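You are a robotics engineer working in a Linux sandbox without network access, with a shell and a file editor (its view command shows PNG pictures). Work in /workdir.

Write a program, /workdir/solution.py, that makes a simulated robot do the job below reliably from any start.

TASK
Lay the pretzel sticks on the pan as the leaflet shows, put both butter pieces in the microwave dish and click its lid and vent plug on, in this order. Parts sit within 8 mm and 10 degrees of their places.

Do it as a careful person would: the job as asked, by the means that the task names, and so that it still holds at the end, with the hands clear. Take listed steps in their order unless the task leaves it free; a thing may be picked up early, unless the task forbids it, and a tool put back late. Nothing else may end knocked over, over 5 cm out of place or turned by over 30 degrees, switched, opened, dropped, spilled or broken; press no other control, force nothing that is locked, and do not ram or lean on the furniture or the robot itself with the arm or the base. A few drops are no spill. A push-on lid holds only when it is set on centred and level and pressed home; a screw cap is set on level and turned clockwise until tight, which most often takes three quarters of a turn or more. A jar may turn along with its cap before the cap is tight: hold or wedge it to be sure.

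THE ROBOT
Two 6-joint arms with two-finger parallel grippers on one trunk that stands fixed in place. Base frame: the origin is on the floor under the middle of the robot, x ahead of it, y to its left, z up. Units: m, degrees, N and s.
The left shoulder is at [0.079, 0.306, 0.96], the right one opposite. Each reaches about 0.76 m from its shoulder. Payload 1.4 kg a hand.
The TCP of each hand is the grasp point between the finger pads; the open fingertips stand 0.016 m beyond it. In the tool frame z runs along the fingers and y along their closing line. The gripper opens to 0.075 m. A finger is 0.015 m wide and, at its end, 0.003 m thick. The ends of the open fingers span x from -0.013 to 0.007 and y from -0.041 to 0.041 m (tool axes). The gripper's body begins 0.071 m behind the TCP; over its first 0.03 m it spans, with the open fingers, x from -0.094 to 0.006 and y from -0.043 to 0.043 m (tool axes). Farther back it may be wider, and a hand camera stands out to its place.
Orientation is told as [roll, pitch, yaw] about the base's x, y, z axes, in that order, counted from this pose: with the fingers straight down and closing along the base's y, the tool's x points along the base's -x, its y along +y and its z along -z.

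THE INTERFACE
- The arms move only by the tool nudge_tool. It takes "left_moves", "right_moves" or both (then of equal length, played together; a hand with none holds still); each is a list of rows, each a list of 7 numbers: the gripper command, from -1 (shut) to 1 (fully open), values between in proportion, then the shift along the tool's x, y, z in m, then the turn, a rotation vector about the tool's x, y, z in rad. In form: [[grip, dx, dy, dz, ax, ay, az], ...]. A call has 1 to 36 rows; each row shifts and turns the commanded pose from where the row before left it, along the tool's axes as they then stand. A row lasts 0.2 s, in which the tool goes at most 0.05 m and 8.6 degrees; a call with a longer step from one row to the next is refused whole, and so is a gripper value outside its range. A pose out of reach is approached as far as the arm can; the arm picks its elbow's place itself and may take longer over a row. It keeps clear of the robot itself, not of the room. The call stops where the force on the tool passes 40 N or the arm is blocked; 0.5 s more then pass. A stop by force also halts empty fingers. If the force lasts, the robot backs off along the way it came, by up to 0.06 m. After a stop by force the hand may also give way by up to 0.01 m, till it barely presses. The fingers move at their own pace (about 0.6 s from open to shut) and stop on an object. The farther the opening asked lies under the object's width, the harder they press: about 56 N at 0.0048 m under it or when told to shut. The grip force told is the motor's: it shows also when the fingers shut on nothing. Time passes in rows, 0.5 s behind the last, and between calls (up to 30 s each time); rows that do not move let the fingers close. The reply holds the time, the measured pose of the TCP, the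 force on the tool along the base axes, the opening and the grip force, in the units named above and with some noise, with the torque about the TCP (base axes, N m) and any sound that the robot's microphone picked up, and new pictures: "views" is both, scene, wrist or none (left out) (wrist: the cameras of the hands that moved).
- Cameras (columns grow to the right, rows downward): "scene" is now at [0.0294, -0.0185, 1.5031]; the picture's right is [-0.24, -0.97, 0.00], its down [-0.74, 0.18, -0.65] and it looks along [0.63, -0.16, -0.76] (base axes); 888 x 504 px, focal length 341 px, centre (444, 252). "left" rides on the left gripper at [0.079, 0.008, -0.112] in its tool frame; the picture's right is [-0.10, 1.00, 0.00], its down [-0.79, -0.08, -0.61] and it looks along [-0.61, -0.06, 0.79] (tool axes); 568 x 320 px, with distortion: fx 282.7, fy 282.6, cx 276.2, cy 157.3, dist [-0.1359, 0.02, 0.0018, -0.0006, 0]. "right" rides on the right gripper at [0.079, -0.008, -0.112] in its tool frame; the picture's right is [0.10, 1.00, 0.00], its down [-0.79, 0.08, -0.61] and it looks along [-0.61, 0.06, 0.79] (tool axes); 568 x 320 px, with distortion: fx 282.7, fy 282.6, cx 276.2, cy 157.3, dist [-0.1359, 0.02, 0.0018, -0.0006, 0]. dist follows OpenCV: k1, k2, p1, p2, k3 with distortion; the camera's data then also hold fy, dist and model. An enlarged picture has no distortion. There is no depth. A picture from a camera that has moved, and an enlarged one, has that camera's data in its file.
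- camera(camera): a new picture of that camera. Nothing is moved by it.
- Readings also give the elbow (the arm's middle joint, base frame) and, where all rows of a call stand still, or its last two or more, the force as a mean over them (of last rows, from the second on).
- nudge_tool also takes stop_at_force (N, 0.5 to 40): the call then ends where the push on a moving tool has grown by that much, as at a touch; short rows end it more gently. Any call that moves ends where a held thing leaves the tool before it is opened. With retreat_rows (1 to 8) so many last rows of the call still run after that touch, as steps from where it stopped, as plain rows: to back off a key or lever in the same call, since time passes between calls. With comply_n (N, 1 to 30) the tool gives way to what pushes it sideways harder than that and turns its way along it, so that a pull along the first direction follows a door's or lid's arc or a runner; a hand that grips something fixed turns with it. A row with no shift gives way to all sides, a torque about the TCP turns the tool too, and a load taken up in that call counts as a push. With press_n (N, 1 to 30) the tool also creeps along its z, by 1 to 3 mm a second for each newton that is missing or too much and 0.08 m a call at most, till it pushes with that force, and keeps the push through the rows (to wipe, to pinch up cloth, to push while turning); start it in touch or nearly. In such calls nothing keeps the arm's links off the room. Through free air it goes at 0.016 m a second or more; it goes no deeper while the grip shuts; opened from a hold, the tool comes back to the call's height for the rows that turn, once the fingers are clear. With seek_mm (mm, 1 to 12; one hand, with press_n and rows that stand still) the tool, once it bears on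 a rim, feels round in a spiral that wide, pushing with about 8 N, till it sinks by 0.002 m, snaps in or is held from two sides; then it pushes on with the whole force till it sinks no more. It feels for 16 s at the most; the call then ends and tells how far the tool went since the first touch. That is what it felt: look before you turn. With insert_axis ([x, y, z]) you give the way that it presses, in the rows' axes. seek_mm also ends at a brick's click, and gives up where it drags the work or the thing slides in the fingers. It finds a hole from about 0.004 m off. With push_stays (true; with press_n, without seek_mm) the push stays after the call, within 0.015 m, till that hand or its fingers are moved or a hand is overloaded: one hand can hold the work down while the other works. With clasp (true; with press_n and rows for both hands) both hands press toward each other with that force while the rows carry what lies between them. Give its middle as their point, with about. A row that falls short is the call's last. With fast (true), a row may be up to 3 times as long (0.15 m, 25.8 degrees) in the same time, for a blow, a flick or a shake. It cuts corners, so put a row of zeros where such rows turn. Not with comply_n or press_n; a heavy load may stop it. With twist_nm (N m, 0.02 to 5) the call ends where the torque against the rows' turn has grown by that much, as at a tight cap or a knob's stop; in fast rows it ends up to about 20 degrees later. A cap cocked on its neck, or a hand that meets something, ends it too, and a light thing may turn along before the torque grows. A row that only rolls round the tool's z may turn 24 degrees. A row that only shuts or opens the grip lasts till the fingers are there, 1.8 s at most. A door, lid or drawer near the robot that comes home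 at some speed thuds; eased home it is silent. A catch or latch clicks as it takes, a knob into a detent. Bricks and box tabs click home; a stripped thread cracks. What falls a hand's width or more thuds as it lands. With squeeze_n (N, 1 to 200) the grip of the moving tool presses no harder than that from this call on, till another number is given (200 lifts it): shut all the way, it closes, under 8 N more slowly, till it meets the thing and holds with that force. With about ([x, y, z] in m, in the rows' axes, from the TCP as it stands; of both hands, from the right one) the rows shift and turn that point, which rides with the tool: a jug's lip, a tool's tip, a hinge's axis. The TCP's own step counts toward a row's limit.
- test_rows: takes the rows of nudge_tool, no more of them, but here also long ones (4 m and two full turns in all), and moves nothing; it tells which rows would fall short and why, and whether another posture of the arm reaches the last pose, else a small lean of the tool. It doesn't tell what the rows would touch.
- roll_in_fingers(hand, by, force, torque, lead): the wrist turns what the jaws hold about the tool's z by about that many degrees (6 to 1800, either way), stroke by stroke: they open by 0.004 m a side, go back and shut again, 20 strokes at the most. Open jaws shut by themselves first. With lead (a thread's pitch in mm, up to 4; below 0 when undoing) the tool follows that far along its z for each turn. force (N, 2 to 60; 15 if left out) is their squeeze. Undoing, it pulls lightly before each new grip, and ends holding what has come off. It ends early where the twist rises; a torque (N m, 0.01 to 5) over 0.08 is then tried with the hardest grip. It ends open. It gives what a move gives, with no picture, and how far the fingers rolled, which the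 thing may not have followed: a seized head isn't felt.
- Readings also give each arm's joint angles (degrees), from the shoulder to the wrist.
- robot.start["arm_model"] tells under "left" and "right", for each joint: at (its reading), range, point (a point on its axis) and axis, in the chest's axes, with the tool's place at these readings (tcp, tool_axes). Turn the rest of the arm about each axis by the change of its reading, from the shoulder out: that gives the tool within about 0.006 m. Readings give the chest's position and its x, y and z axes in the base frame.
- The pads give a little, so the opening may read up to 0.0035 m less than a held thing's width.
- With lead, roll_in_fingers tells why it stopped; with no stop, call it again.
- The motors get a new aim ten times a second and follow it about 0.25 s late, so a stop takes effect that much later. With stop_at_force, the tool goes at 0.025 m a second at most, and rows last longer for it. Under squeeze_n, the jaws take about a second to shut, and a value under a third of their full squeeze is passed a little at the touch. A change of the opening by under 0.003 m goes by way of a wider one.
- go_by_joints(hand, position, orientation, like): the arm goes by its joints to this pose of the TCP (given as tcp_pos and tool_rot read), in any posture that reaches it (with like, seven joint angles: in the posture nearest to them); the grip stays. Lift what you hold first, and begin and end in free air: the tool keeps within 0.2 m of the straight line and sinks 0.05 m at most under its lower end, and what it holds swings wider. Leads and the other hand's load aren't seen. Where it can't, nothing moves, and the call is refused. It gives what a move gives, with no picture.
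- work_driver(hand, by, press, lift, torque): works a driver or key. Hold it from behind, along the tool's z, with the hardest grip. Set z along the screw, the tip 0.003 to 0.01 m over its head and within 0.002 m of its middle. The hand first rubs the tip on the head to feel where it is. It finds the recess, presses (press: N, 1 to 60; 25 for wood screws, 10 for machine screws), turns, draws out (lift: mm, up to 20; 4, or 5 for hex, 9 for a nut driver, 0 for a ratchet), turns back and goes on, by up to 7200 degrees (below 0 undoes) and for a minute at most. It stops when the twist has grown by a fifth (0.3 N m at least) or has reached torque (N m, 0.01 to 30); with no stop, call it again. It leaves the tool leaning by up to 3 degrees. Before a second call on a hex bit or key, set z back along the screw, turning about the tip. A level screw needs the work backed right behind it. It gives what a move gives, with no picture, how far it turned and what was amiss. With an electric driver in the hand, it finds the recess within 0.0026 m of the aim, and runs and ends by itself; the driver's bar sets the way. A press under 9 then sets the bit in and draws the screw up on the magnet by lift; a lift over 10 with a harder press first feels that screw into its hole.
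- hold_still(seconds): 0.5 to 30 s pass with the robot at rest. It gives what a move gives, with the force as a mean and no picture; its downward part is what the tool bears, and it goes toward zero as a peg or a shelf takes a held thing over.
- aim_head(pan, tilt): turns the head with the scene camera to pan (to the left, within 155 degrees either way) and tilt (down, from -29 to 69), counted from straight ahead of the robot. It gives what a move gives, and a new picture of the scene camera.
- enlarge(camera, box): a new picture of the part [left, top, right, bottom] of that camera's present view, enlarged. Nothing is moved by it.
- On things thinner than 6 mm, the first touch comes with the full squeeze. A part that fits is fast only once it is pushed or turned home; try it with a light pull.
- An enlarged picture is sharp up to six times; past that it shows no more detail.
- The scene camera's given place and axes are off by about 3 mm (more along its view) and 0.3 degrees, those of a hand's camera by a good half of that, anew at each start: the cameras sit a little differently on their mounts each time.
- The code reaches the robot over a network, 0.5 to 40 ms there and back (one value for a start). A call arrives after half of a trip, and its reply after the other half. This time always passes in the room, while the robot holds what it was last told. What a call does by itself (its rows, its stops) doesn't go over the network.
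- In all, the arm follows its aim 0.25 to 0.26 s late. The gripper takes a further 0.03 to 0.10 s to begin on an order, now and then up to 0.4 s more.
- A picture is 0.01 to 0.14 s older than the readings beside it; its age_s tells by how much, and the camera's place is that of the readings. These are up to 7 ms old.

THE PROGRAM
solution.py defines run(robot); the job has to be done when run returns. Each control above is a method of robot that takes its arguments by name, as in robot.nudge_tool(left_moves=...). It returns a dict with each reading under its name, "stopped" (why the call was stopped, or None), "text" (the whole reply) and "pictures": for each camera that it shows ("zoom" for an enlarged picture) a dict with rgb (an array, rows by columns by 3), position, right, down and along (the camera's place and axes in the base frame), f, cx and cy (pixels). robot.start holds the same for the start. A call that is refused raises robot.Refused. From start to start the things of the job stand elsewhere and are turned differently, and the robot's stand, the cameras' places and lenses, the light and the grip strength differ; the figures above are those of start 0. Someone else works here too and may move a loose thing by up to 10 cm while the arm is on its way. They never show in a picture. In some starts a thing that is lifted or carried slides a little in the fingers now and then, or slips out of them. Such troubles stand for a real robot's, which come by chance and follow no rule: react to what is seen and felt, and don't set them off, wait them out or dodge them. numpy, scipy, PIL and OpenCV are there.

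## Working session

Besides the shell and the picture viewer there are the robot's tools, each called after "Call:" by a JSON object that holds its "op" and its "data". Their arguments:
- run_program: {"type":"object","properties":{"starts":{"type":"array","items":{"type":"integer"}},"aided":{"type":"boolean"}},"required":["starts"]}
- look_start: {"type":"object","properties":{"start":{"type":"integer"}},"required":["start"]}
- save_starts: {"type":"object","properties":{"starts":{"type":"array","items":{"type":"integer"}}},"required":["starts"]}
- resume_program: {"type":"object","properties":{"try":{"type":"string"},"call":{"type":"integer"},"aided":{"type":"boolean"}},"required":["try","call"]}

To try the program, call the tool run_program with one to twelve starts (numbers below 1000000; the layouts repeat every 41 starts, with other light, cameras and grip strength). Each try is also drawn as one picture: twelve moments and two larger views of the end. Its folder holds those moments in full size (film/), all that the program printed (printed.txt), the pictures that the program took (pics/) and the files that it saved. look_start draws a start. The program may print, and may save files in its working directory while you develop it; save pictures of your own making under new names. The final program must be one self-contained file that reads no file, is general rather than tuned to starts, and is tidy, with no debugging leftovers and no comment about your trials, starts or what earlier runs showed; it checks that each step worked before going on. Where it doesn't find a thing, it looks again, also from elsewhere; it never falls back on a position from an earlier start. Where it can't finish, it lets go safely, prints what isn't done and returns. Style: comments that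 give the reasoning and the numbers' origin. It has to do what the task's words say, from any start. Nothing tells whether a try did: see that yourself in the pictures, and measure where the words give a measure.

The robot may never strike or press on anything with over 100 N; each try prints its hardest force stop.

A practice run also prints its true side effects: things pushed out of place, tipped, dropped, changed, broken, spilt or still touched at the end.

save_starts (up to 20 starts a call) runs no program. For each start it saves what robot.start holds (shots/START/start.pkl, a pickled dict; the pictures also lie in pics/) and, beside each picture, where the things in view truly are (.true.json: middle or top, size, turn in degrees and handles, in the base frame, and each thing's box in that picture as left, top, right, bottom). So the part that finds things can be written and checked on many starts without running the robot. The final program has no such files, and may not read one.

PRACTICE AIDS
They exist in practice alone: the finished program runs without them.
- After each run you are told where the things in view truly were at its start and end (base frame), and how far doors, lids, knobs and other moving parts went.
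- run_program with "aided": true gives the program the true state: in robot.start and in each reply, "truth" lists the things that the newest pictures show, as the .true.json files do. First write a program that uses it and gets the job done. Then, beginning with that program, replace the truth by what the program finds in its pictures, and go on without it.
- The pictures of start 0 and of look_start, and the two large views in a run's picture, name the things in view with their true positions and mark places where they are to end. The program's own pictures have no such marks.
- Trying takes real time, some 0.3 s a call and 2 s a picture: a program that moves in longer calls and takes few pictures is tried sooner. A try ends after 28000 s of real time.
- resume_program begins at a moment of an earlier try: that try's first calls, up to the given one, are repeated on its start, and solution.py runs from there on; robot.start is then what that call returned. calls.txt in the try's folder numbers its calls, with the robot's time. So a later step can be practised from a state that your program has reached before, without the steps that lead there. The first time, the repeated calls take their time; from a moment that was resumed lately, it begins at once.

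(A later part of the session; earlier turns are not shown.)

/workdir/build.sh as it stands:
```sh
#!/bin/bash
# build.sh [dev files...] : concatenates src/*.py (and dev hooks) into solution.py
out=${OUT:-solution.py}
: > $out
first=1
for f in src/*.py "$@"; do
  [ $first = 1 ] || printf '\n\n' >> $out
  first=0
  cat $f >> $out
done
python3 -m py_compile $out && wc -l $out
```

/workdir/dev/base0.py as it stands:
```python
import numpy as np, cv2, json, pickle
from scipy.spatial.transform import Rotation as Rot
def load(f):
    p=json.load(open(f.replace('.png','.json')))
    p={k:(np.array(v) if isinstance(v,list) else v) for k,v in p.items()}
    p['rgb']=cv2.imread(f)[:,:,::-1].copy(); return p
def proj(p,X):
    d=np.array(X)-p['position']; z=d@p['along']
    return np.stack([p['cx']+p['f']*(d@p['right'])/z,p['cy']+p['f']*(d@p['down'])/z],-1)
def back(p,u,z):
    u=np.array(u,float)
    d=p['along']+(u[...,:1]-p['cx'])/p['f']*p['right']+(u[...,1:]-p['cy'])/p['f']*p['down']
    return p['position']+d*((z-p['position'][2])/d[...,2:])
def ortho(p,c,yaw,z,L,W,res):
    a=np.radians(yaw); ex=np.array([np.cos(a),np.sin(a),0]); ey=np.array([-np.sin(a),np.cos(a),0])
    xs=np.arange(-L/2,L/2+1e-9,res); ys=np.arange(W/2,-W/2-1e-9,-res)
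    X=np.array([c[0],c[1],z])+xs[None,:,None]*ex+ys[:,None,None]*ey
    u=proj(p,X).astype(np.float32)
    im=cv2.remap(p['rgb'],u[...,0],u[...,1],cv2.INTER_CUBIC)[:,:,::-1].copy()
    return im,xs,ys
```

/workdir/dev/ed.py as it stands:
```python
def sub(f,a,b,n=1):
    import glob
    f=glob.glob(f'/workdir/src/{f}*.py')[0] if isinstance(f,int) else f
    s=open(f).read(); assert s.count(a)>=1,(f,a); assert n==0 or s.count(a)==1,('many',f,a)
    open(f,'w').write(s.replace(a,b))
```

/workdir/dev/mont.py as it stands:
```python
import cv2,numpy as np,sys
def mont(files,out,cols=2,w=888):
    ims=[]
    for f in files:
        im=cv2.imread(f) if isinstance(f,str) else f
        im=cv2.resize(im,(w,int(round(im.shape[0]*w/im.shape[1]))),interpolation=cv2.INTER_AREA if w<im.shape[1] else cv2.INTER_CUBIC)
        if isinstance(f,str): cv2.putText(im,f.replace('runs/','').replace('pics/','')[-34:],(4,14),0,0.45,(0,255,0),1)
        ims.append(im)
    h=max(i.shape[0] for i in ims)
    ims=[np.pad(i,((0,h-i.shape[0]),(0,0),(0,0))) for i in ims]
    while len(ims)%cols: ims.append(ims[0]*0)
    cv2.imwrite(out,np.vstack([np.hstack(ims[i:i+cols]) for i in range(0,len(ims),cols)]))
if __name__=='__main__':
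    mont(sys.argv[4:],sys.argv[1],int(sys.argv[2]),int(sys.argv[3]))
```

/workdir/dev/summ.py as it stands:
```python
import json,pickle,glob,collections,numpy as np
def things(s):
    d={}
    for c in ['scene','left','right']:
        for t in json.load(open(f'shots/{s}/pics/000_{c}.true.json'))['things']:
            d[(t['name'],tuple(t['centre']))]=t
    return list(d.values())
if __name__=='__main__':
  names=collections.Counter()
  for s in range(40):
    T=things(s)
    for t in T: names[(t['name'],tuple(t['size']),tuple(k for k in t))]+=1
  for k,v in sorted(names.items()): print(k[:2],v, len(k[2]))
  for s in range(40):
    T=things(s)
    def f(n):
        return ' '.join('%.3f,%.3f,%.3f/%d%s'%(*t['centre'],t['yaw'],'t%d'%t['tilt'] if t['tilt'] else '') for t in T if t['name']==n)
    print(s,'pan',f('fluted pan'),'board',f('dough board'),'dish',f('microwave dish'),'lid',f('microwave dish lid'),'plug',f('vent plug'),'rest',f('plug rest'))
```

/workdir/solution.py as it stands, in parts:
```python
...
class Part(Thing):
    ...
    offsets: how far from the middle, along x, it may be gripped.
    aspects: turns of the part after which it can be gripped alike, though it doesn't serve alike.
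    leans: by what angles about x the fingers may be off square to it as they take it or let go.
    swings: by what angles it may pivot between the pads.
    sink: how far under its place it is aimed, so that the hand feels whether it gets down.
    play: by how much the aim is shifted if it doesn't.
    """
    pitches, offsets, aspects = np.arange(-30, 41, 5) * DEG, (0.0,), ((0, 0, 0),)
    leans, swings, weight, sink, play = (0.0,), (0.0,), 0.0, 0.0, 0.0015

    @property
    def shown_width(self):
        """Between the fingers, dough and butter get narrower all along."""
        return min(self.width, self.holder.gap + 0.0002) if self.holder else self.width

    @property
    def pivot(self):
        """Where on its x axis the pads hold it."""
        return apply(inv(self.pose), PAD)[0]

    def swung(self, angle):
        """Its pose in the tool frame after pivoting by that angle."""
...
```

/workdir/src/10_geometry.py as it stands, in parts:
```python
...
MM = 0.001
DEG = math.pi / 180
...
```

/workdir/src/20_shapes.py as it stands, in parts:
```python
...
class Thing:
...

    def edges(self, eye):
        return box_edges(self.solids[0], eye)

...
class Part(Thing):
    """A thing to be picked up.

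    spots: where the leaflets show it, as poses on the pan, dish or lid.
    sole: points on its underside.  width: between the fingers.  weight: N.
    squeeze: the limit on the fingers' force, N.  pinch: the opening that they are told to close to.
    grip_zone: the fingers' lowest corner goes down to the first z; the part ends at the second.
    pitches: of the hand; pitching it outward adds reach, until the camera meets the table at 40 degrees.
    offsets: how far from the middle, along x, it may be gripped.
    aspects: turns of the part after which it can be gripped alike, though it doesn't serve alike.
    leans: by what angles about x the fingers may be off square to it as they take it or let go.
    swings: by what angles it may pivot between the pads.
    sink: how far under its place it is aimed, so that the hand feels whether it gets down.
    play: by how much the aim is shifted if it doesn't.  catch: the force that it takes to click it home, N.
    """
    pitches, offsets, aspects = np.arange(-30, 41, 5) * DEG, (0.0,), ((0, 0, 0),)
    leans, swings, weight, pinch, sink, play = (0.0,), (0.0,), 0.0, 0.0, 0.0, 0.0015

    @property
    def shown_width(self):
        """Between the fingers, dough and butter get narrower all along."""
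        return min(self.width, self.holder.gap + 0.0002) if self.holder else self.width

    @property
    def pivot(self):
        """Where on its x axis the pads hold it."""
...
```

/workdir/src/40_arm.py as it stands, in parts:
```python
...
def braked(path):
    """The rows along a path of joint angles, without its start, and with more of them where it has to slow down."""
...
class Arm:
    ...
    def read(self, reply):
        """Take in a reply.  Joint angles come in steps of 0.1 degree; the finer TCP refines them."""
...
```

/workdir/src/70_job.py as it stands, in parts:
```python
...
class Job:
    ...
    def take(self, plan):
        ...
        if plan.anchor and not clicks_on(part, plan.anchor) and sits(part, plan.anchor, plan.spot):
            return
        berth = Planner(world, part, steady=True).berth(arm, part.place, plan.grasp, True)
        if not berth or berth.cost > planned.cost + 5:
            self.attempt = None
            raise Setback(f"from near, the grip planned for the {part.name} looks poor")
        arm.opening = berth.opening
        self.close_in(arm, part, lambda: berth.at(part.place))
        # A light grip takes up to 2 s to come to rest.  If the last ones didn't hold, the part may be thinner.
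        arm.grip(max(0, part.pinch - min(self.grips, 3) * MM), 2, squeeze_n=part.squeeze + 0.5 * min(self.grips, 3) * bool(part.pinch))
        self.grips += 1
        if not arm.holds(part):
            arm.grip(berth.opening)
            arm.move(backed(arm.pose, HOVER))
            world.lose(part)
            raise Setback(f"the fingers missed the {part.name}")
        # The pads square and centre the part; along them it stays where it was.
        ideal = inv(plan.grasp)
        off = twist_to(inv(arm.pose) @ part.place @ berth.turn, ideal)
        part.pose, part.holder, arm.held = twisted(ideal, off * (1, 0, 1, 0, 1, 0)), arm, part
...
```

```bash
cd /workdir && python3 - <<'E'
exec(open('dev/ed.py').read())
sub(20,'''    squeeze: the limit on the fingers' force, N.  pinch: the opening that they are told to close to.
''','''    squeeze: the limit on the fingers' force, N.
''')
sub(20,'''    leans, swings, weight, pinch, sink, play = (0.0,), (0.0,), 0.0, 0.0, 0.0, 0.0015
''','''    leans, swings, weight, sink, play = (0.0,), (0.0,), 0.0, 0.0, 0.0015

    def grip(self, failures):
        """The opening to ask for and the limit on force, after so many grips that didn't hold."""
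        return 0.0, self.squeeze
''')
sub(20,'''    def edges(self, eye):
        # Scaled by''','''    def grip(self, failures):
        return self.pinch - min(failures, 3) * MM, self.squeeze + min(failures, 3) * 0.5

    def edges(self, eye):
        # Scaled by''')
sub(70,'''        # A light grip takes up to 2 s to come to rest.  If the last ones didn't hold, the part may be thinner.
        arm.grip(max(0, part.pinch - min(self.grips, 3) * MM), 2, squeeze_n=part.squeeze + 0.5 * min(self.grips, 3) * bool(part.pinch))
        self.grips += 1
''','''        opening, squeeze = part.grip(self.grips)
        arm.grip(opening, 2, squeeze_n=squeeze)     # a light grip takes up to 2 s to come to rest
        self.grips += 1
''')
E
sleep 60; cat /tmp/bash_jobs.1000/6ae01f28733a/stdout
```

```text
(no output)
```

```bash
cd /workdir && kill -INT 9348; sleep 2; cat /tmp/bash_jobs.1000/6ae01f28733a/stdout
```

```text
(no output)
```

```bash
cd /workdir && kill 9348; sleep 2; cat /tmp/bash_jobs.1000/6ae01f28733a/stdout
```

```text
0 Sr8 Sl14 Sl9 Sl9 Rl9> Rr8 Rl10 Rl9 Wr1 Hr1 Lr1 Pr0 24s
2 Sl13 Sl9 Sl9 Sl9 Rl10 Rl8 Rl8 Wr1 Hr1 Lr1 Pr0 13s
6 Sl10> Sr9 Sl12 Sl9 Sl9 Rl16 Rl10 Rl8 Wr1 Hr1 Lr1 Pr0 25s
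7 Sr9 Sl11 Sl9 Sl9 Rl15 Rl9 Rl8 Wr1 Hr1 Lr1 Pr0 15s
8 Sr8 Sl14 Sl9 Sl9 Rr8 Rl10 Rl8 Wr1 Hr1 Lr1 Pr0 25s
14 Sl10 Sl8 Sl8 Sl8 Rr8 Rl8 Rl14>shove[-110.   -0.] Rl8 Wr1 Hr15 Lr1 Pr2 107s
9 Sl15 Sl9 Sl8 Sl8 Rr7 Rl8 Rl8 Wr1 Hr1 Lr1 Pr0 13s
10 Sr8 Sr10 Sl9 Sl8 Rr8 Rl9 Rl8 Wr1 Hr1 Lr1 Pr0 18s
11 Sl12 Sl8 Sl8 Sl8 Rr7 Rl8 Rl9 Wr1 Hr1 Lr1 Pr0 25s
12 Sl9> Sr8 Sl9> Sr8 Sl11 Sl9 Rr8 Rl15 Rl9 Wr1 Hr1 Lr1 Pr0 27s
13 Sr10 Sl8 Sl8 Sl8 Rl9 Rl8 Rl8 Wr1 Hr1 Lr1 Pr0 16s
15 Sr14 Sl9> Sr8 Sl9> Sr8 Sl11 Rr8 Rr11 Rl14 Wr2 Hr2 Lr1 Pr0 27s
16 Sr8 Sl16 Sl10 Sl8 Rr8 Rr9 Rl8 Wr1 Hr2 Lr1 Pr0 17s
18 Sr11 Sl9> Sr8 Sl14 Sl10 Rr8 Rr14 Rl10 Wr1 Hr1 Lr1 Pr0 22s
19 Sr13 Sl13 Sl9 Sl9 Rl16 Rl10 Rl8 Wr1 Hr1 Lr1 Pr0 11s
25 Sr8 Sl8 Sl8 Sl8 Rl9 Rl8 Rl12>shove[-35.   0.] Rl8 Wr1 Hr4 Lr1 Pr6 175s
20 Sl8 Sl8 Sl8 Sl8 Rl8 Rl8 Rl8 Wr1 Hr1 Lr0 Pr0 19s
21 Sl10> Sr8 Sl13 Sl9 Sl9 Rr9 Rl10 Rl9 Wr2 Hr1 Lr1 Pr0 26s
30 Sl10> Sr9 Sl11> Sr10 Sl11 Sl10 Rl10> Rr9 Rl15 Rl10 Wr3 Hr4 Lr3 Pr0 50s
22 Sl9> Sr8 Sl9> Sr8 Sl13 Sl10 Rr8 Rl17 Rl10 Wr1 Hr1 Lr1 Pr0 26s
23 Sr9 Sl8 Sl8 Sl8 Rl8 Rl8 Rl8 Wr1 Hr1 Lr1 Pr0 17s
5 Sl14 Sl9 Sl8 Sl14>shove[20.  1.] Sl11 Rr8 Rl9 Rl9 Wr1 Hr1 Lr1 Pr0 159s
28 Sr9 Sl8 Sl8 Sl22>shove[20.  0.] Sl18 Rl9 Rl8 Rl8 Wr1 Hr1 Lr0 Pr0 80s
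17 Sr9 Sr12 Sl8 Sl8 Rl17 Rl10 Rl11>shove[-95.  -7.] Rr8 Wr1 Hr2 Lr1 Pr0 79s
```

```bash
cd /workdir && ./build.sh dev/hooks.py && python3 - <<'E'
exec(open('/workdir/dev/lib.py').read())
p=[np.array([0,k*6,0,0,0,0.])*DEG for k in range(5)]
print([round(r[1]/DEG,1) for r in braked(p)], len(braked([p[0],p[0]])))
E
```

```text
2302 solution.py
[np.float64(6.0), np.float64(12.0), np.float64(18.0), np.float64(20.4), np.float64(22.8), np.float64(24.0)] 1
```

Call:
{"op": "run_program", "data": {"starts": [55,71,73,12,46,58,42,66,47,48,50,44], "aided": true}}

```text
start 55: the program ran to its end; ended at 1291 s after 578 calls; force stops 0; side effects: none; picture: runs/027_start55/film.png
truly, at the start (base frame, m): fluted pan middle [0.47, -0.005, 0.734], turned -90.0 degrees; salted pretzel stick middle [0.46, 0.489, 0.751], turned 0.0 degrees; rye pretzel stick middle [0.329, 0.034, 0.737], turned 92.0 degrees; salted pretzel stick middle [0.464, 0.442, 0.751], turned -1.0 degrees; rye pretzel stick middle [0.337, 0.39, 0.737], turned 101.0 degrees; salted pretzel stick middle [0.456, 0.254, 0.751], turned 1.0 degrees; rye pretzel stick middle [0.452, 0.157, 0.737], turned -180.0 degrees; salted pretzel stick middle [0.479, 0.353, 0.751], turned 0.0 degrees; microwave dish middle [0.441, -0.286, 0.748], turned -88.0 degrees; whole butter stick middle [0.31, -0.317, 0.746], turned 99.0 degrees; half butter stick middle [0.664, -0.049, 0.741], turned 36.0 degrees; microwave dish lid middle [0.545, -0.305, 0.737], turned -90.0 degrees; vent plug middle [0.33, 0.264, 0.736], turned -127.0 degrees; plug rest middle [0.327, -0.11, 0.731], turned -90.0 degrees; butter board middle [0.348, -0.303, 0.728], turned -94.0 degrees; dough board middle [0.46,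 0.348, 0.732], turned -90.0 degrees
truly, at the end (base frame, m): fluted pan middle [0.47, -0.005, 0.734], turned -90.0 degrees; salted pretzel stick middle [0.471, 0.035, 0.741], turned 0.0 degrees; rye pretzel stick middle [0.471, -0.007, 0.741], turned 0.0 degrees; salted pretzel stick middle [0.47, -0.046, 0.741], turned 0.0 degrees; rye pretzel stick middle [0.472, -0.087, 0.741], turned -180.0 degrees; salted pretzel stick middle [0.467, -0.127, 0.741], turned 0.0 degrees; rye pretzel stick middle [0.47, 0.076, 0.741], turned 180.0 degrees; salted pretzel stick middle [0.467, 0.119, 0.741], turned 0.0 degrees; microwave dish middle [0.441, -0.287, 0.748], turned -89.0 degrees; whole butter stick middle [0.441, -0.248, 0.745], turned 92.0 degrees; half butter stick middle [0.443, -0.351, 0.745], turned -89.0 degrees; microwave dish lid middle [0.441, -0.287, 0.778], turned -89.0 degrees; vent plug middle [0.441, -0.287, 0.793], turned -142.0 degrees; caddy handle middle [0.342, -0.555, 0.751], turned 0.0 degrees; caddy slat middle [0.397, -0.55, 0.753], turned -90.0 degrees; caddy slat middle [0.442, -0.55, 0.753], turned -90.0 degrees
Setback: the right arm stopped in row 12 (right hand): the held thing left the tool; the commanded pose is now the measured one
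Setback: the right arm stopped in row 4 (right hand): the held thing left the tool; the commanded pose is now the measured one
Setback: the left arm stopped in row 5 (left hand): the held thing left the tool; the commanded pose is now the measured one
Setback: the left arm stopped in row 5 (left hand): the held thing left the tool; the commanded pose is now the measured one
Setback: the right arm stopped in row 3 (right hand): the arm was blocked; the commanded pose is now the measured one
Setback: the right arm stopped in row 3 (right hand): the arm was blocked; the commanded pose is now the measured one
Setback: the right arm stopped in row 3 (right hand): the arm was blocked; the commanded pose is now the measured one
Setback: the vent plug doesn't go home
All done.

start 71: the program ran to its end; ended at 1050 s after 465 calls; force stops 0; side effects: none; picture: runs/027_start71/film.png
truly, at the start (base frame, m): fluted pan middle [0.635, -0.012, 0.734], turned -89.0 degrees; salted pretzel stick middle [0.565, 0.472, 0.751], turned 2.0 degrees; rye pretzel stick middle [0.571, 0.284, 0.751], turned 1.0 degrees; salted pretzel stick middle [0.57, 0.425, 0.751], turned 1.0 degrees; rye pretzel stick middle [0.562, 0.378, 0.751], turned 3.0 degrees; salted pretzel stick middle [0.567, 0.237, 0.751], turned 3.0 degrees; rye pretzel stick middle [0.577, 0.19, 0.751], turned 1.0 degrees; salted pretzel stick middle [0.572, 0.331, 0.751], turned 1.0 degrees; microwave dish middle [0.59, -0.305, 0.748], turned -90.0 degrees; whole butter stick middle [0.437, -0.352, 0.741], turned 85.0 degrees; half butter stick middle [0.513, -0.278, 0.747], turned 69.0 degrees; microwave dish lid middle [0.7, -0.306, 0.737], turned -85.0 degrees; vent plug middle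 [0.438, -0.175, 0.736], turned 100.0 degrees; dough board middle [0.569, 0.331, 0.732], turned -88.0 degrees; caddy handle middle [0.492, -0.555, 0.751], turned 0.0 degrees; caddy slat middle [0.547, -0.55, 0.753], turned -90.0 degrees
truly, at the end (base frame, m): fluted pan middle [0.636, -0.013, 0.734], turned -89.0 degrees; salted pretzel stick middle [0.639, -0.135, 0.741], turned -179.0 degrees; rye pretzel stick middle [0.638, -0.094, 0.741], turned -179.0 degrees; salted pretzel stick middle [0.634, 0.028, 0.741], turned 1.0 degrees; rye pretzel stick middle [0.631, 0.068, 0.741], turned 1.0 degrees; salted pretzel stick middle [0.633, 0.109, 0.741], turned 1.0 degrees; rye pretzel stick middle [0.636, -0.014, 0.741], turned 1.0 degrees; salted pretzel stick middle [0.636, -0.054, 0.741], turned -179.0 degrees; microwave dish middle [0.622, -0.305, 0.748], turned -77.0 degrees; whole butter stick middle [0.612, -0.27, 0.745], turned 103.0 degrees; half butter stick middle [0.634, -0.368, 0.745], turned -77.0 degrees; microwave dish lid middle [0.706, -0.305, 0.737], turned -81.0 degrees; vent plug middle [0.438, -0.175, 0.736], turned 100.0 degrees; caddy handle middle [0.492, -0.555, 0.751], turned 0.0 degrees; caddy slat middle [0.547, -0.55, 0.753], turned -90.0 degrees; butter board middle [0.49, -0.305, 0.728], turned -90.0 degrees
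Setback: the fingers didn't get down beside the half butter stick
Setback: the whole butter stick is not where it was expected
Setback: the fingers didn't get down beside the half butter stick
Setback: from near, the grip planned for the whole butter stick looks poor
Setback: from near, the whole butter stick lies otherwise than planned for
Setback: the whole butter stick is not where it was expected
Setback: from near, the grip planned for the whole butter stick looks poor
Setback: from near, the grip planned for the half butter stick looks poor
Setback: from near, the whole butter stick lies otherwise than planned for
Setback: from near, the grip planned for the whole butter stick looks poor
Setback: from near, the grip planned for the whole butter stick looks poor
Setback: from near, the grip planned for the whole butter stick looks poor
Setback: from near, the grip planned for the whole butter stick looks poor
Not done: the whole butter stick, and all that comes after it.

start 73: the program ran to its end; ended at 711 s after 359 calls; force stops 0; side effects: none; picture: runs/027_start73/film.png
truly, at the start (base frame, m): fluted pan middle [0.517, -0.018, 0.734], turned -89.0 degrees; salted pretzel stick middle [0.51, 0.489, 0.751], turned 0.0 degrees; rye pretzel stick middle [0.457, 0.324, 0.751], turned -160.0 degrees; salted pretzel stick middle [0.514, 0.442, 0.751], turned -1.0 degrees; rye pretzel stick middle [0.505, 0.395, 0.751], turned 1.0 degrees; salted pretzel stick middle [0.506, 0.254, 0.751], turned 1.0 degrees; rye pretzel stick middle [0.515, 0.207, 0.751], turned -1.0 degrees; salted pretzel stick middle [0.386, 0.194, 0.737], turned -94.0 degrees; microwave dish middle [0.49, -0.315, 0.748], turned -98.0 degrees; whole butter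 stick middle [0.39, -0.35, 0.747], turned -90.0 degrees; half butter stick middle [0.348, -0.171, 0.745], turned -30.0 degrees; microwave dish lid middle [0.595, -0.305, 0.737], turned -90.0 degrees; vent plug middle [0.363, -0.241, 0.742], turned 122.0 degrees; plug rest middle [0.377, -0.11, 0.731], turned -90.0 degrees; dough board middle [0.51, 0.348, 0.732], turned -90.0 degrees; butter board middle [0.39, -0.305, 0.728], turned -90.0 degrees
truly, at the end (base frame, m): fluted pan middle [0.517, -0.019, 0.734], turned -89.0 degrees; salted pretzel stick middle [0.515, 0.024, 0.741], turned 1.0 degrees; rye pretzel stick middle [0.517, -0.019, 0.741], turned -179.0 degrees; salted pretzel stick middle [0.514, 0.105, 0.741], turned 1.0 degrees; rye pretzel stick middle [0.514, 0.063, 0.741], turned 1.0 degrees; salted pretzel stick middle [0.515, -0.059, 0.741], turned 1.0 degrees; rye pretzel stick middle [0.517, -0.101, 0.741], turned 1.0 degrees; salted pretzel stick middle [0.52, -0.142, 0.741], turned -180.0 degrees; microwave dish middle [0.49, -0.315, 0.748], turned -98.0 degrees; whole butter stick middle [0.495, -0.278, 0.745], turned 82.0 degrees; half butter stick middle [0.481, -0.38, 0.745], turned 82.0 degrees; microwave dish lid middle [0.49, -0.315, 0.778], turned -98.0 degrees; vent plug middle [0.49, -0.315, 0.793], turned 132.0 degrees; caddy handle middle [0.392, -0.555, 0.751], turned 0.0 degrees; caddy slat middle [0.447, -0.55, 0.753], turned -90.0 degrees; butter board middle [0.39, -0.305, 0.728], turned -90.0 degrees
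Setback: the dish is not where it was expected
All done.

start 12: the program ran to its end; ended at 836 s after 436 calls; force stops 0; side effects: none; picture: runs/027_start12/film.png
truly, at the start (base frame, m): fluted pan middle [0.558, -0.117, 0.734], turned -92.0 degrees; salted pretzel stick middle [0.56, 0.389, 0.751], turned 0.0 degrees; rye pretzel stick middle [0.561, 0.201, 0.751], turned -1.0 degrees; salted pretzel stick middle [0.606, 0.342, 0.751], turned 178.0 degrees; rye pretzel stick middle [0.555, 0.295, 0.751], turned 1.0 degrees; salted pretzel stick middle [0.556, 0.154, 0.751], turned 1.0 degrees; rye pretzel stick middle [0.473, 0.085, 0.751], turned 8.0 degrees; salted pretzel stick middle [0.434, 0.27, 0.737], turned 101.0 degrees; microwave dish middle [0.541, -0.399, 0.748], turned -89.0 degrees; whole butter stick middle [0.456, -0.459, 0.747], turned -87.0 degrees; half butter stick middle [0.45, -0.337, 0.747], turned -87.0 degrees; microwave dish lid middle [0.652, -0.402, 0.737], turned -87.0 degrees; vent plug middle [0.386, -0.502, 0.736], turned -28.0 degrees; plug rest middle [0.427, -0.21, 0.731], turned -90.0 degrees; butter board middle [0.454, -0.414, 0.728], turned -87.0 degrees; dough board middle [0.56, 0.248, 0.732], turned -90.0 degrees
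truly, at the end (base frame, m): fluted pan middle [0.558, -0.117, 0.734], turned -92.0 degrees; salted pretzel stick middle [0.562, 0.006, 0.741], turned -2.0 degrees; rye pretzel stick middle [0.558, -0.118, 0.741], turned -1.0 degrees; salted pretzel stick middle [0.561, -0.075, 0.741], turned 178.0 degrees; rye pretzel stick middle [0.562, -0.035, 0.741], turned -2.0 degrees; salted pretzel stick middle [0.555, -0.24, 0.741], turned 178.0 degrees; rye pretzel stick middle [0.555, -0.198, 0.741], turned -1.0 degrees; salted pretzel stick middle [0.555, -0.157, 0.741], turned 178.0 degrees; microwave dish middle [0.542, -0.399, 0.748], turned -89.0 degrees; whole butter stick middle [0.543, -0.362, 0.745], turned -89.0 degrees; half butter stick middle [0.54, -0.464, 0.745], turned -89.0 degrees; microwave dish lid middle [0.542, -0.399, 0.778], turned -89.0 degrees; vent plug middle [0.542, -0.399, 0.793], turned -13.0 degrees; caddy handle middle [0.442, -0.655, 0.751], turned 0.0 degrees; butter board middle [0.454, -0.414, 0.728], turned -87.0 degrees; caddy slat middle [0.497, -0.65, 0.753], turned -90.0 degrees
Setback: the salted stick is not where it was expected
All done.

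start 46: the program ran to its end; ended at 893 s after 371 calls; force stops 0; side effects: none; picture: runs/027_start46/film.png
truly, at the start (base frame, m): fluted pan middle [0.472, -0.049, 0.734], turned -90.0 degrees; salted pretzel stick middle [0.46, 0.439, 0.751], turned 0.0 degrees; rye pretzel stick middle [0.326, 0.11, 0.737], turned -81.0 degrees; salted pretzel stick middle [0.565, 0.399, 0.737], turned 92.0 degrees; rye pretzel stick middle [0.339, 0.329, 0.737], turned 102.0 degrees; salted pretzel stick middle [0.491, 0.204, 0.751], turned -2.0 degrees; rye pretzel stick middle [0.464, 0.132, 0.751], turned -1.0 degrees; salted pretzel stick middle [0.447, 0.342, 0.751], turned 138.0 degrees; microwave dish middle [0.434, -0.358, 0.748], turned -83.0 degrees; whole butter stick middle [0.328, -0.393, 0.747], turned 100.0 degrees; half butter stick middle [0.305, -0.245, 0.746], turned -57.0 degrees; microwave dish lid middle [0.545, -0.368, 0.737], turned -93.0 degrees; vent plug middle [0.329, -0.044, 0.736], turned -108.0 degrees; butter board middle [0.34, -0.355, 0.728], turned -90.0 degrees; dough board middle [0.46, 0.298, 0.732], turned -90.0 degrees; plug rest middle [0.327, -0.16, 0.731], turned -90.0 degrees
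truly, at the end (base frame, m): fluted pan middle [0.472, -0.049, 0.734], turned -90.0 degrees; salted pretzel stick middle [0.472, -0.175, 0.741], turned 0.0 degrees; rye pretzel stick middle [0.471, -0.131, 0.741], turned 180.0 degrees; salted pretzel stick middle [0.472, 0.075, 0.741], turned -1.0 degrees; rye pretzel stick middle [0.473, -0.05, 0.741], turned 179.0 degrees; salted pretzel stick middle [0.472, -0.091, 0.741], turned 0.0 degrees; rye pretzel stick middle [0.47, 0.033, 0.741], turned -1.0 degrees; salted pretzel stick middle [0.472, -0.008, 0.741], turned 180.0 degrees; microwave dish middle [0.429, -0.359, 0.748], turned -86.0 degrees; whole butter stick middle [0.428, -0.325, 0.745], turned -86.0 degrees; half butter stick middle [0.436, -0.426, 0.745], turned 94.0 degrees; microwave dish lid middle [0.317, 0.106, 0.737], turned -90.0 degrees; vent plug middle [0.329, -0.044, 0.736], turned -108.0 degrees; caddy handle middle [0.342, -0.605, 0.751], turned 0.0 degrees; caddy slat middle [0.397, -0.6, 0.753], turned -90.0 degrees; butter board middle [0.34, -0.355, 0.728], turned -90.0 degrees
Setback: the dish is not where it was expected
Setback: from near, the grip planned for the half butter stick looks poor
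Setback: from near, the grip planned for the half butter stick looks poor
Not done: the half butter stick, and all that comes after it.

start 58: the program ran to its end; ended at 1105 s after 480 calls; force stops 0; side effects: none; picture: runs/027_start58/film.png
truly, at the start (base frame, m): fluted pan middle [0.482, -0.107, 0.734], turned -86.0 degrees; salted pretzel stick middle [0.472, 0.399, 0.751], turned -1.0 degrees; rye pretzel stick middle [0.469, 0.211, 0.751], turned -2.0 degrees; salted pretzel stick middle [0.314, 0.231, 0.737], turned -119.0 degrees; rye pretzel stick middle [0.416, 0.343, 0.751], turned -4.0 degrees; salted pretzel stick middle [0.463, 0.164, 0.751], turned 0.0 degrees; rye pretzel stick middle [0.444, 0.054, 0.737], turned 4.0 degrees; salted pretzel stick middle [0.472, 0.258, 0.751], turned -2.0 degrees; microwave dish middle [0.452, -0.424, 0.748], turned -90.0 degrees; whole butter stick middle [0.315, -0.421, 0.747], turned 77.0 degrees; half butter stick middle [0.326, -0.315, 0.747], turned -88.0 degrees; microwave dish lid middle [0.545, -0.405, 0.737], turned -90.0 degrees; vent plug middle [0.316, -0.096, 0.736], turned 125.0 degrees; plug rest middle [0.327, -0.21, 0.731], turned -90.0 degrees; butter board middle [0.329, -0.392, 0.728], turned -88.0 degrees; dough board middle [0.469, 0.258, 0.732], turned -91.0 degrees
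truly, at the end (base frame, m): fluted pan middle [0.483, -0.113, 0.734], turned -86.0 degrees; salted pretzel stick middle [0.476, 0.01, 0.742], turned -175.0 degrees; rye pretzel stick middle [0.487, -0.198, 0.741], turned 4.0 degrees; salted pretzel stick middle [0.489, -0.234, 0.741], turned -177.0 degrees; rye pretzel stick middle [0.482, -0.112, 0.741], turned 4.0 degrees; salted pretzel stick middle [0.484, -0.152, 0.741], turned 4.0 degrees; rye pretzel stick middle [0.478, -0.03, 0.741], turned 4.0 degrees; salted pretzel stick middle [0.48, -0.07, 0.741], turned 4.0 degrees; microwave dish middle [0.446, -0.423, 0.748], turned -90.0 degrees; whole butter stick middle [0.447, -0.383, 0.745], turned -90.0 degrees; half butter stick middle [0.447, -0.487, 0.745], turned 90.0 degrees; microwave dish lid middle [0.446, -0.423, 0.778], turned -90.0 degrees; vent plug middle [0.446, -0.423, 0.793], turned -71.0 degrees; butter board middle [0.329, -0.392, 0.728], turned -88.0 degrees; caddy handle middle [0.342, -0.655, 0.751], turned 0.0 degrees; caddy slat middle [0.397, -0.65, 0.753], turned -90.0 degrees
Setback: the right arm stopped in row 3 (right hand): the held thing left the tool; the commanded pose is now the measured one
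Setback: the salted stick is not where it was expected
Setback: the right arm stopped in row 9 (right hand): the arm was blocked (forearm on something outside); the commanded pose is now the measured one
Setback: the left arm stopped in row 24 (left hand): the held thing left the tool; the commanded pose is now the measured one
Setback: the fingers missed the salted stick
Setback: the salted stick has left the fingers
Setback: the dish is not where it was expected
All done.

start 42: the program ran to its end; ended at 956 s after 417 calls; force stops 0; side effects: rye stick broken; picture: runs/027_start42/film.png
truly, at the start (base frame, m): fluted pan middle [0.533, -0.019, 0.734], turned -91.0 degrees; salted pretzel stick middle [0.573, 0.499, 0.751], turned -6.0 degrees; rye pretzel stick middle [0.526, 0.291, 0.751], turned -5.0 degrees; salted pretzel stick middle [0.538, 0.432, 0.751], turned -5.0 degrees; rye pretzel stick middle [0.386, 0.424, 0.737], turned -97.0 degrees; salted pretzel stick middle [0.376, 0.231, 0.737], turned 100.0 degrees; rye pretzel stick middle [0.523, 0.197, 0.751], turned -4.0 degrees; salted pretzel stick middle [0.531, 0.338, 0.751], turned -4.0 degrees; microwave dish middle [0.487, -0.316, 0.748], turned -90.0 degrees; whole butter stick middle [0.399, -0.354, 0.747], turned -89.0 degrees; half butter stick middle [0.397, -0.232, 0.747], turned -89.0 degrees; microwave dish lid middle [0.624, -0.325, 0.737], turned -84.0 degrees; vent plug middle [0.333, -0.409, 0.736], turned -144.0 degrees; butter board middle [0.399, -0.309, 0.728], turned -89.0 degrees; plug rest middle [0.377, -0.11, 0.731], turned -90.0 degrees; dough board middle [0.528, 0.338, 0.732], turned -94.0 degrees
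truly, at the end (base frame, m): fluted pan middle [0.533, -0.018, 0.734], turned -91.0 degrees; salted pretzel stick middle [0.54, 0.108, 0.741], turned 0.0 degrees; rye pretzel stick middle [0.529, -0.099, 0.741], turned -1.0 degrees; salted pretzel stick middle [0.53, -0.058, 0.741], turned -1.0 degrees; rye pretzel stick middle [0.533, -0.018, 0.741], turned 179.0 degrees; salted pretzel stick middle [0.528, -0.138, 0.741], turned -2.0 degrees; rye pretzel stick middle [0.524, 0.19, 0.751], turned 13.0 degrees; salted pretzel stick middle [0.532, 0.023, 0.741], turned -2.0 degrees; microwave dish middle [0.487, -0.316, 0.748], turned -90.0 degrees; whole butter stick middle [0.399, -0.354, 0.747], turned -89.0 degrees; half butter stick middle [0.397, -0.232, 0.747], turned -89.0 degrees; microwave dish lid middle [0.624, -0.325, 0.737], turned -84.0 degrees; vent plug middle [0.333, -0.409, 0.736], turned -144.0 degrees; caddy handle middle [0.392, -0.555, 0.751], turned 0.0 degrees; caddy slat middle [0.447, -0.55, 0.753], turned -90.0 degrees; butter board middle [0.399, -0.309, 0.728], turned -89.0 degrees
Setback: the salted stick is not where it was expected
Setback: the salted stick is not where it was expected
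Setback: the fingers missed the salted stick
Setback: the salted stick is not where it was expected
Setback: the fingers missed the salted stick
Setback: the left arm stopped in row 9 (left hand): the held thing left the tool; the commanded pose is now the measured one
Setback: the rye stick is not where it was expected
Setback: the fingers missed the rye stick
Setback: the fingers missed the rye stick
Setback: the fingers missed the rye stick
Setback: the left arm stopped in row 4 (left hand): the held thing left the tool; the commanded pose is now the measured one
Setback: the fingers missed the rye stick
Setback: the fingers missed the rye stick
Setback: the fingers missed the rye stick
Setback: the rye stick is not where it was expected
Setback: the fingers missed the rye stick
Setback: the fingers missed the rye stick
Not done: the rye stick, and all that comes after it.

start 66: the program ran to its end; ended at 928 s after 427 calls; force stops 0; side effects: none; picture: runs/027_start66/film.png
truly, at the start (base frame, m): fluted pan middle [0.42, -0.055, 0.734], turned -90.0 degrees; salted pretzel stick middle [0.423, 0.441, 0.751], turned 2.0 degrees; rye pretzel stick middle [0.43, 0.253, 0.751], turned 1.0 degrees; salted pretzel stick middle [0.429, 0.394, 0.751], turned 1.0 degrees; rye pretzel stick middle [0.421, 0.346, 0.751], turned 3.0 degrees; salted pretzel stick middle [0.426, 0.206, 0.751], turned 3.0 degrees; rye pretzel stick middle [0.318, 0.367, 0.737], turned 90.0 degrees; salted pretzel stick middle [0.263, 0.199, 0.737], turned 77.0 degrees; microwave dish middle [0.39, -0.361, 0.748], turned -93.0 degrees; whole butter stick middle [0.27, -0.371, 0.747], turned 106.0 degrees; half butter stick middle [0.561, -0.069, 0.741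], turned 63.0 degrees; microwave dish lid middle [0.518, -0.357, 0.737], turned -90.0 degrees; vent plug middle [0.327, -0.243, 0.735], turned 59.0 degrees; butter board middle [0.29, -0.355, 0.728], turned -89.0 degrees; plug rest middle [0.277, -0.16, 0.731], turned -90.0 degrees; leaflet middle [0.659, -0.335, 0.83], turned -92.0 degrees
truly, at the end (base frame, m): fluted pan middle [0.42, -0.055, 0.734], turned -90.0 degrees; salted pretzel stick middle [0.42, -0.097, 0.741], turned 0.0 degrees; rye pretzel stick middle [0.417, -0.055, 0.741], turned 0.0 degrees; salted pretzel stick middle [0.418, -0.015, 0.741], turned 0.0 degrees; rye pretzel stick middle [0.418, -0.137, 0.741], turned 0.0 degrees; salted pretzel stick middle [0.42, 0.067, 0.741], turned 0.0 degrees; rye pretzel stick middle [0.421, 0.027, 0.741], turned -180.0 degrees; salted pretzel stick middle [0.42, -0.178, 0.741], turned 1.0 degrees; microwave dish middle [0.39, -0.361, 0.748], turned -93.0 degrees; whole butter stick middle [0.392, -0.325, 0.745], turned -92.0 degrees; half butter stick middle [0.387, -0.43, 0.745], turned 88.0 degrees; microwave dish lid middle [0.472, -0.339, 0.737], turned -94.0 degrees; vent plug middle [0.327, -0.243, 0.735], turned 59.0 degrees; caddy handle middle [0.292, -0.605, 0.751], turned 0.0 degrees; caddy slat middle [0.347, -0.6, 0.753], turned -90.0 degrees; butter board middle [0.29, -0.355, 0.728], turned -89.0 degrees
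Setback: the right arm stopped in row 12 (right hand): the held thing left the tool; the commanded pose is now the measured one
Setback: the lid doesn't go home
Setback: no way is found to put a half butter stick in its place
Setback: no way is found to put a half butter stick in its place
Setback: no way is found to put a half butter stick in its place
Setback: no way is found to put a half butter stick in its place
Setback: no way is found to put a half butter stick in its place
Setback: no way is found to put a half butter stick in its place
Setback: no way is found to put a half butter stick in its place
Setback: no way is found to put a half butter stick in its place
Setback: no way is found to put a half butter stick in its place
Setback: no way is found to put a half butter stick in its place
Setback: no way is found to put a half butter stick in its place
Not done: the half butter stick, and all that comes after it.

start 47: the program ran to its end; ended at 976 s after 475 calls; force stops 0; side effects: none; picture: runs/027_start47/film.png
truly, at the start (base frame, m): fluted pan middle [0.587, -0.007, 0.734], turned -88.0 degrees; salted pretzel stick middle [0.502, 0.479, 0.751], turned 0.0 degrees; rye pretzel stick middle [0.581, 0.291, 0.751], turned 0.0 degrees; salted pretzel stick middle [0.426, 0.362, 0.737], turned 100.0 degrees; rye pretzel stick middle [0.574, 0.385, 0.751], turned 2.0 degrees; salted pretzel stick middle [0.576, 0.244, 0.751], turned 2.0 degrees; rye pretzel stick middle [0.585, 0.198, 0.751], turned 0.0 degrees; salted pretzel stick middle [0.582, 0.338, 0.751], turned 0.0 degrees; microwave dish middle [0.547, -0.32, 0.748], turned -89.0 degrees; whole butter stick middle [0.442, -0.346, 0.747], turned -123.0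 degrees; half butter stick middle [0.413, 0.021, 0.741], turned -69.0 degrees; microwave dish lid middle [0.645, -0.305, 0.737], turned -90.0 degrees; vent plug middle [0.408, -0.051, 0.736], turned -38.0 degrees; plug rest middle [0.427, -0.11, 0.731], turned -90.0 degrees; butter board middle [0.437, -0.304, 0.728], turned -95.0 degrees; dough board middle [0.579, 0.338, 0.732], turned -90.0 degrees
truly, at the end (base frame, m): fluted pan middle [0.587, -0.007, 0.734], turned -88.0 degrees; salted pretzel stick middle [0.59, -0.047, 0.741], turned 2.0 degrees; rye pretzel stick middle [0.589, -0.09, 0.741], turned 3.0 degrees; salted pretzel stick middle [0.594, -0.128, 0.741], turned -178.0 degrees; rye pretzel stick middle [0.584, -0.007, 0.741], turned 2.0 degrees; salted pretzel stick middle [0.586, 0.035, 0.741], turned 2.0 degrees; rye pretzel stick middle [0.584, 0.075, 0.741], turned 2.0 degrees; salted pretzel stick middle [0.583, 0.116, 0.741], turned 2.0 degrees; microwave dish middle [0.542, -0.319, 0.748], turned -89.0 degrees; whole butter stick middle [0.542, -0.284, 0.745], turned -89.0 degrees; half butter stick middle [0.542, -0.384, 0.745], turned 91.0 degrees; microwave dish lid middle [0.542, -0.319, 0.778], turned -89.0 degrees; vent plug middle [0.542, -0.319, 0.793], turned 173.0 degrees; caddy handle middle [0.442, -0.555, 0.751], turned 0.0 degrees; caddy slat middle [0.497, -0.55, 0.753], turned -90.0 degrees; butter board middle [0.437, -0.304, 0.728], turned -95.0 degrees
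Setback: from near, the grip planned for the lid looks poor
Setback: the lid is not where it was expected
Setback: from near, the grip planned for the lid looks poor
Setback: the lid is not where it was expected
Setback: from near, the grip planned for the lid looks poor
Setback: the lid is not where it was expected
Setback: the lid is not where it was expected
Setback: the lid is not where it was expected
Setback: the lid is not where it was expected
All done.

start 48: the program ran to its end; ended at 1138 s after 429 calls; force stops 0; side effects: none; picture: runs/027_start48/film.png
truly, at the start (base frame, m): fluted pan middle [0.577, -0.017, 0.734], turned -92.0 degrees; salted pretzel stick middle [0.56, 0.489, 0.751], turned 0.0 degrees; rye pretzel stick middle [0.561, 0.301, 0.751], turned -1.0 degrees; salted pretzel stick middle [0.564, 0.442, 0.751], turned -1.0 degrees; rye pretzel stick middle [0.555, 0.395, 0.751], turned 1.0 degrees; salted pretzel stick middle [0.598, 0.346, 0.751], turned 3.0 degrees; rye pretzel stick middle [0.425, 0.345, 0.737], turned -103.0 degrees; salted pretzel stick middle [0.423, 0.147, 0.737], turned 74.0 degrees; microwave dish middle [0.55, -0.298, 0.748], turned -91.0 degrees; whole butter stick middle [0.43, -0.268, 0.747], turned -106.0 degrees; half butter stick middle [0.403, -0.054, 0.741], turned 176.0 degrees; microwave dish lid middle [0.647, -0.297, 0.737], turned -89.0 degrees; vent plug middle [0.439, 0.012, 0.736], turned 103.0 degrees; plug rest middle [0.427, -0.11, 0.731], turned -90.0 degrees; butter board middle [0.423, -0.295, 0.728], turned -93.0 degrees; dough board middle [0.56, 0.348, 0.732], turned -90.0 degrees
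truly, at the end (base frame, m): fluted pan middle [0.578, -0.017, 0.734], turned -93.0 degrees; salted pretzel stick middle [0.576, -0.057, 0.741], turned -2.0 degrees; rye pretzel stick middle [0.575, -0.017, 0.741], turned -3.0 degrees; salted pretzel stick middle [0.575, 0.025, 0.741], turned -3.0 degrees; rye pretzel stick middle [0.575, -0.103, 0.741], turned -3.0 degrees; salted pretzel stick middle [0.583, 0.106, 0.741], turned -3.0 degrees; rye pretzel stick middle [0.581, 0.067, 0.741], turned -3.0 degrees; salted pretzel stick middle [0.573, -0.139, 0.741], turned -3.0 degrees; microwave dish middle [0.551, -0.297, 0.748], turned -90.0 degrees; whole butter stick middle [0.551, -0.263, 0.745], turned -90.0 degrees; half butter stick middle [0.548, -0.363, 0.745], turned 90.0 degrees; microwave dish lid middle [0.551, -0.297, 0.779], turned -90.0 degrees; vent plug middle [0.439, 0.012, 0.736], turned 103.0 degrees; caddy handle middle [0.442, -0.555, 0.751], turned 0.0 degrees; caddy slat middle [0.497, -0.55, 0.753], turned -90.0 degrees; butter board middle [0.423, -0.295, 0.728], turned -93.0 degrees
Setback: the left arm stopped in row 4 (left hand): the held thing left the tool; the commanded pose is now the measured one
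Setback: the dish is not where it was expected
Setback: no way is found to put a whole butter stick in its place
Setback: no way is found to put a whole butter stick in its place
Setback: no way is found to put a whole butter stick in its place
Setback: no way is found to put a whole butter stick in its place
Setback: no way is found to put a whole butter stick in its place
Setback: no way is found to put a whole butter stick in its place
Setback: no way is found to put a whole butter stick in its place
Setback: no way is found to put a whole butter stick in its place
Setback: no way is found to put a whole butter stick in its place
Setback: no way is found to put a whole butter stick in its place
Setback: no way is found to put a whole butter stick in its place
Not done: the whole butter stick, and all that comes after it.

start 50: the program ran to its end; ended at 718 s after 335 calls; force stops 0; side effects: none; picture: runs/027_start50/film.png
truly, at the start (base frame, m): fluted pan middle [0.464, -0.067, 0.734], turned 90.0 degrees; salted pretzel stick middle [0.471, 0.412, 0.751], turned 0.0 degrees; rye pretzel stick middle [0.33, 0.288, 0.737], turned 88.0 degrees; salted pretzel stick middle [0.475, 0.365, 0.751], turned -1.0 degrees; rye pretzel stick middle [0.466, 0.318, 0.751], turned 1.0 degrees; salted pretzel stick middle [0.468, 0.2, 0.751], turned -13.0 degrees; rye pretzel stick middle [0.366, 0.133, 0.748], turned -2.0 degrees; salted pretzel stick middle [0.474, 0.271, 0.751], turned -1.0 degrees; microwave dish middle [0.444, -0.344, 0.748], turned -93.0 degrees; whole butter stick middle [0.324, -0.401, 0.747], turned -99.0 degrees; half butter stick middle [0.32, -0.073, 0.741], turned 87.0 degrees; microwave dish lid middle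 [0.545, -0.355, 0.737], turned -90.0 degrees; vent plug middle [0.322, 0.011, 0.736], turned -27.0 degrees; plug rest middle [0.327, -0.16, 0.731], turned -90.0 degrees; butter board middle [0.332, -0.356, 0.728], turned -99.0 degrees; dough board middle [0.471, 0.271, 0.732], turned -90.0 degrees
truly, at the end (base frame, m): fluted pan middle [0.464, -0.067, 0.734], turned 90.0 degrees; salted pretzel stick middle [0.464, -0.11, 0.741], turned -1.0 degrees; rye pretzel stick middle [0.462, 0.015, 0.741], turned 0.0 degrees; salted pretzel stick middle [0.464, 0.055, 0.741], turned 0.0 degrees; rye pretzel stick middle [0.462, -0.067, 0.741], turned 0.0 degrees; salted pretzel stick middle [0.46, -0.191, 0.741], turned 0.0 degrees; rye pretzel stick middle [0.462, -0.149, 0.741], turned 0.0 degrees; salted pretzel stick middle [0.463, -0.026, 0.741], turned 0.0 degrees; microwave dish middle [0.443, -0.344, 0.748], turned -92.0 degrees; whole butter stick middle [0.446, -0.308, 0.745], turned 88.0 degrees; half butter stick middle [0.441, -0.41, 0.745], turned -92.0 degrees; microwave dish lid middle [0.443, -0.344, 0.778], turned -92.0 degrees; vent plug middle [0.443, -0.344, 0.793], turned 136.0 degrees; caddy handle middle [0.342, -0.605, 0.751], turned 0.0 degrees; butter board middle [0.332, -0.356, 0.728], turned -99.0 degrees; caddy slat middle [0.397, -0.6, 0.753], turned -90.0 degrees
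Setback: the rye stick is not where it was expected
All done.

start 44: the program ran to its end; ended at 821 s after 386 calls; force stops 0; side effects: none; picture: runs/027_start44/film.png
truly, at the start (base frame, m): fluted pan middle [0.414, -0.098, 0.734], turned -85.0 degrees; salted pretzel stick middle [0.41, 0.389, 0.751], turned 0.0 degrees; rye pretzel stick middle [0.411, 0.201, 0.751], turned -1.0 degrees; salted pretzel stick middle [0.414, 0.342, 0.751], turned -1.0 degrees; rye pretzel stick middle [0.405, 0.295, 0.751], turned 1.0 degrees; salted pretzel stick middle [0.288, 0.11, 0.746], turned 169.0 degrees; rye pretzel stick middle [0.268, 0.25, 0.737], turned -108.0 degrees; salted pretzel stick middle [0.413, 0.248, 0.751], turned 0.0 degrees; microwave dish middle [0.382, -0.398, 0.748], turned -84.0 degrees; whole butter stick middle [0.286, -0.452, 0.747], turned -90.0 degrees; half butter stick middle [0.286, -0.298, 0.747], turned 152.0 degrees; microwave dish lid middle [0.496, -0.405, 0.737], turned -95.0 degrees; vent plug middle [0.28, -0.065, 0.736], turned -91.0 degrees; butter board middle [0.285, -0.407, 0.728], turned -90.0 degrees; plug rest middle [0.277, -0.21, 0.731], turned -90.0 degrees; dough board middle [0.41, 0.248, 0.732], turned -90.0 degrees
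truly, at the end (base frame, m): fluted pan middle [0.414, -0.097, 0.734], turned -85.0 degrees; salted pretzel stick middle [0.421, -0.14, 0.741], turned 4.0 degrees; rye pretzel stick middle [0.407, -0.017, 0.741], turned 5.0 degrees; salted pretzel stick middle [0.409, -0.056, 0.741], turned 4.0 degrees; rye pretzel stick middle [0.412, -0.097, 0.741], turned 5.0 degrees; salted pretzel stick middle [0.423, -0.217, 0.741], turned -175.0 degrees; rye pretzel stick middle [0.422, -0.179, 0.741], turned -175.0 degrees; salted pretzel stick middle [0.403, 0.025, 0.741], turned 4.0 degrees; microwave dish middle [0.381, -0.395, 0.748], turned -85.0 degrees; whole butter stick middle [0.378, -0.356, 0.745], turned -85.0 degrees; half butter stick middle [0.389, -0.461, 0.745], turned 95.0 degrees; microwave dish lid middle [0.381, -0.395, 0.778], turned -84.0 degrees; vent plug middle [0.381, -0.395, 0.793], turned -174.0 degrees; butter board middle [0.285, -0.408, 0.728], turned -90.0 degrees; caddy handle middle [0.292, -0.655, 0.751], turned 0.0 degrees; caddy slat middle [0.347, -0.65, 0.753], turned -90.0 degrees
Setback: the right arm stopped in row 4 (right hand): the held thing left the tool; the commanded pose is now the measured one
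Setback: the rye stick is not where it was expected
All done.
```

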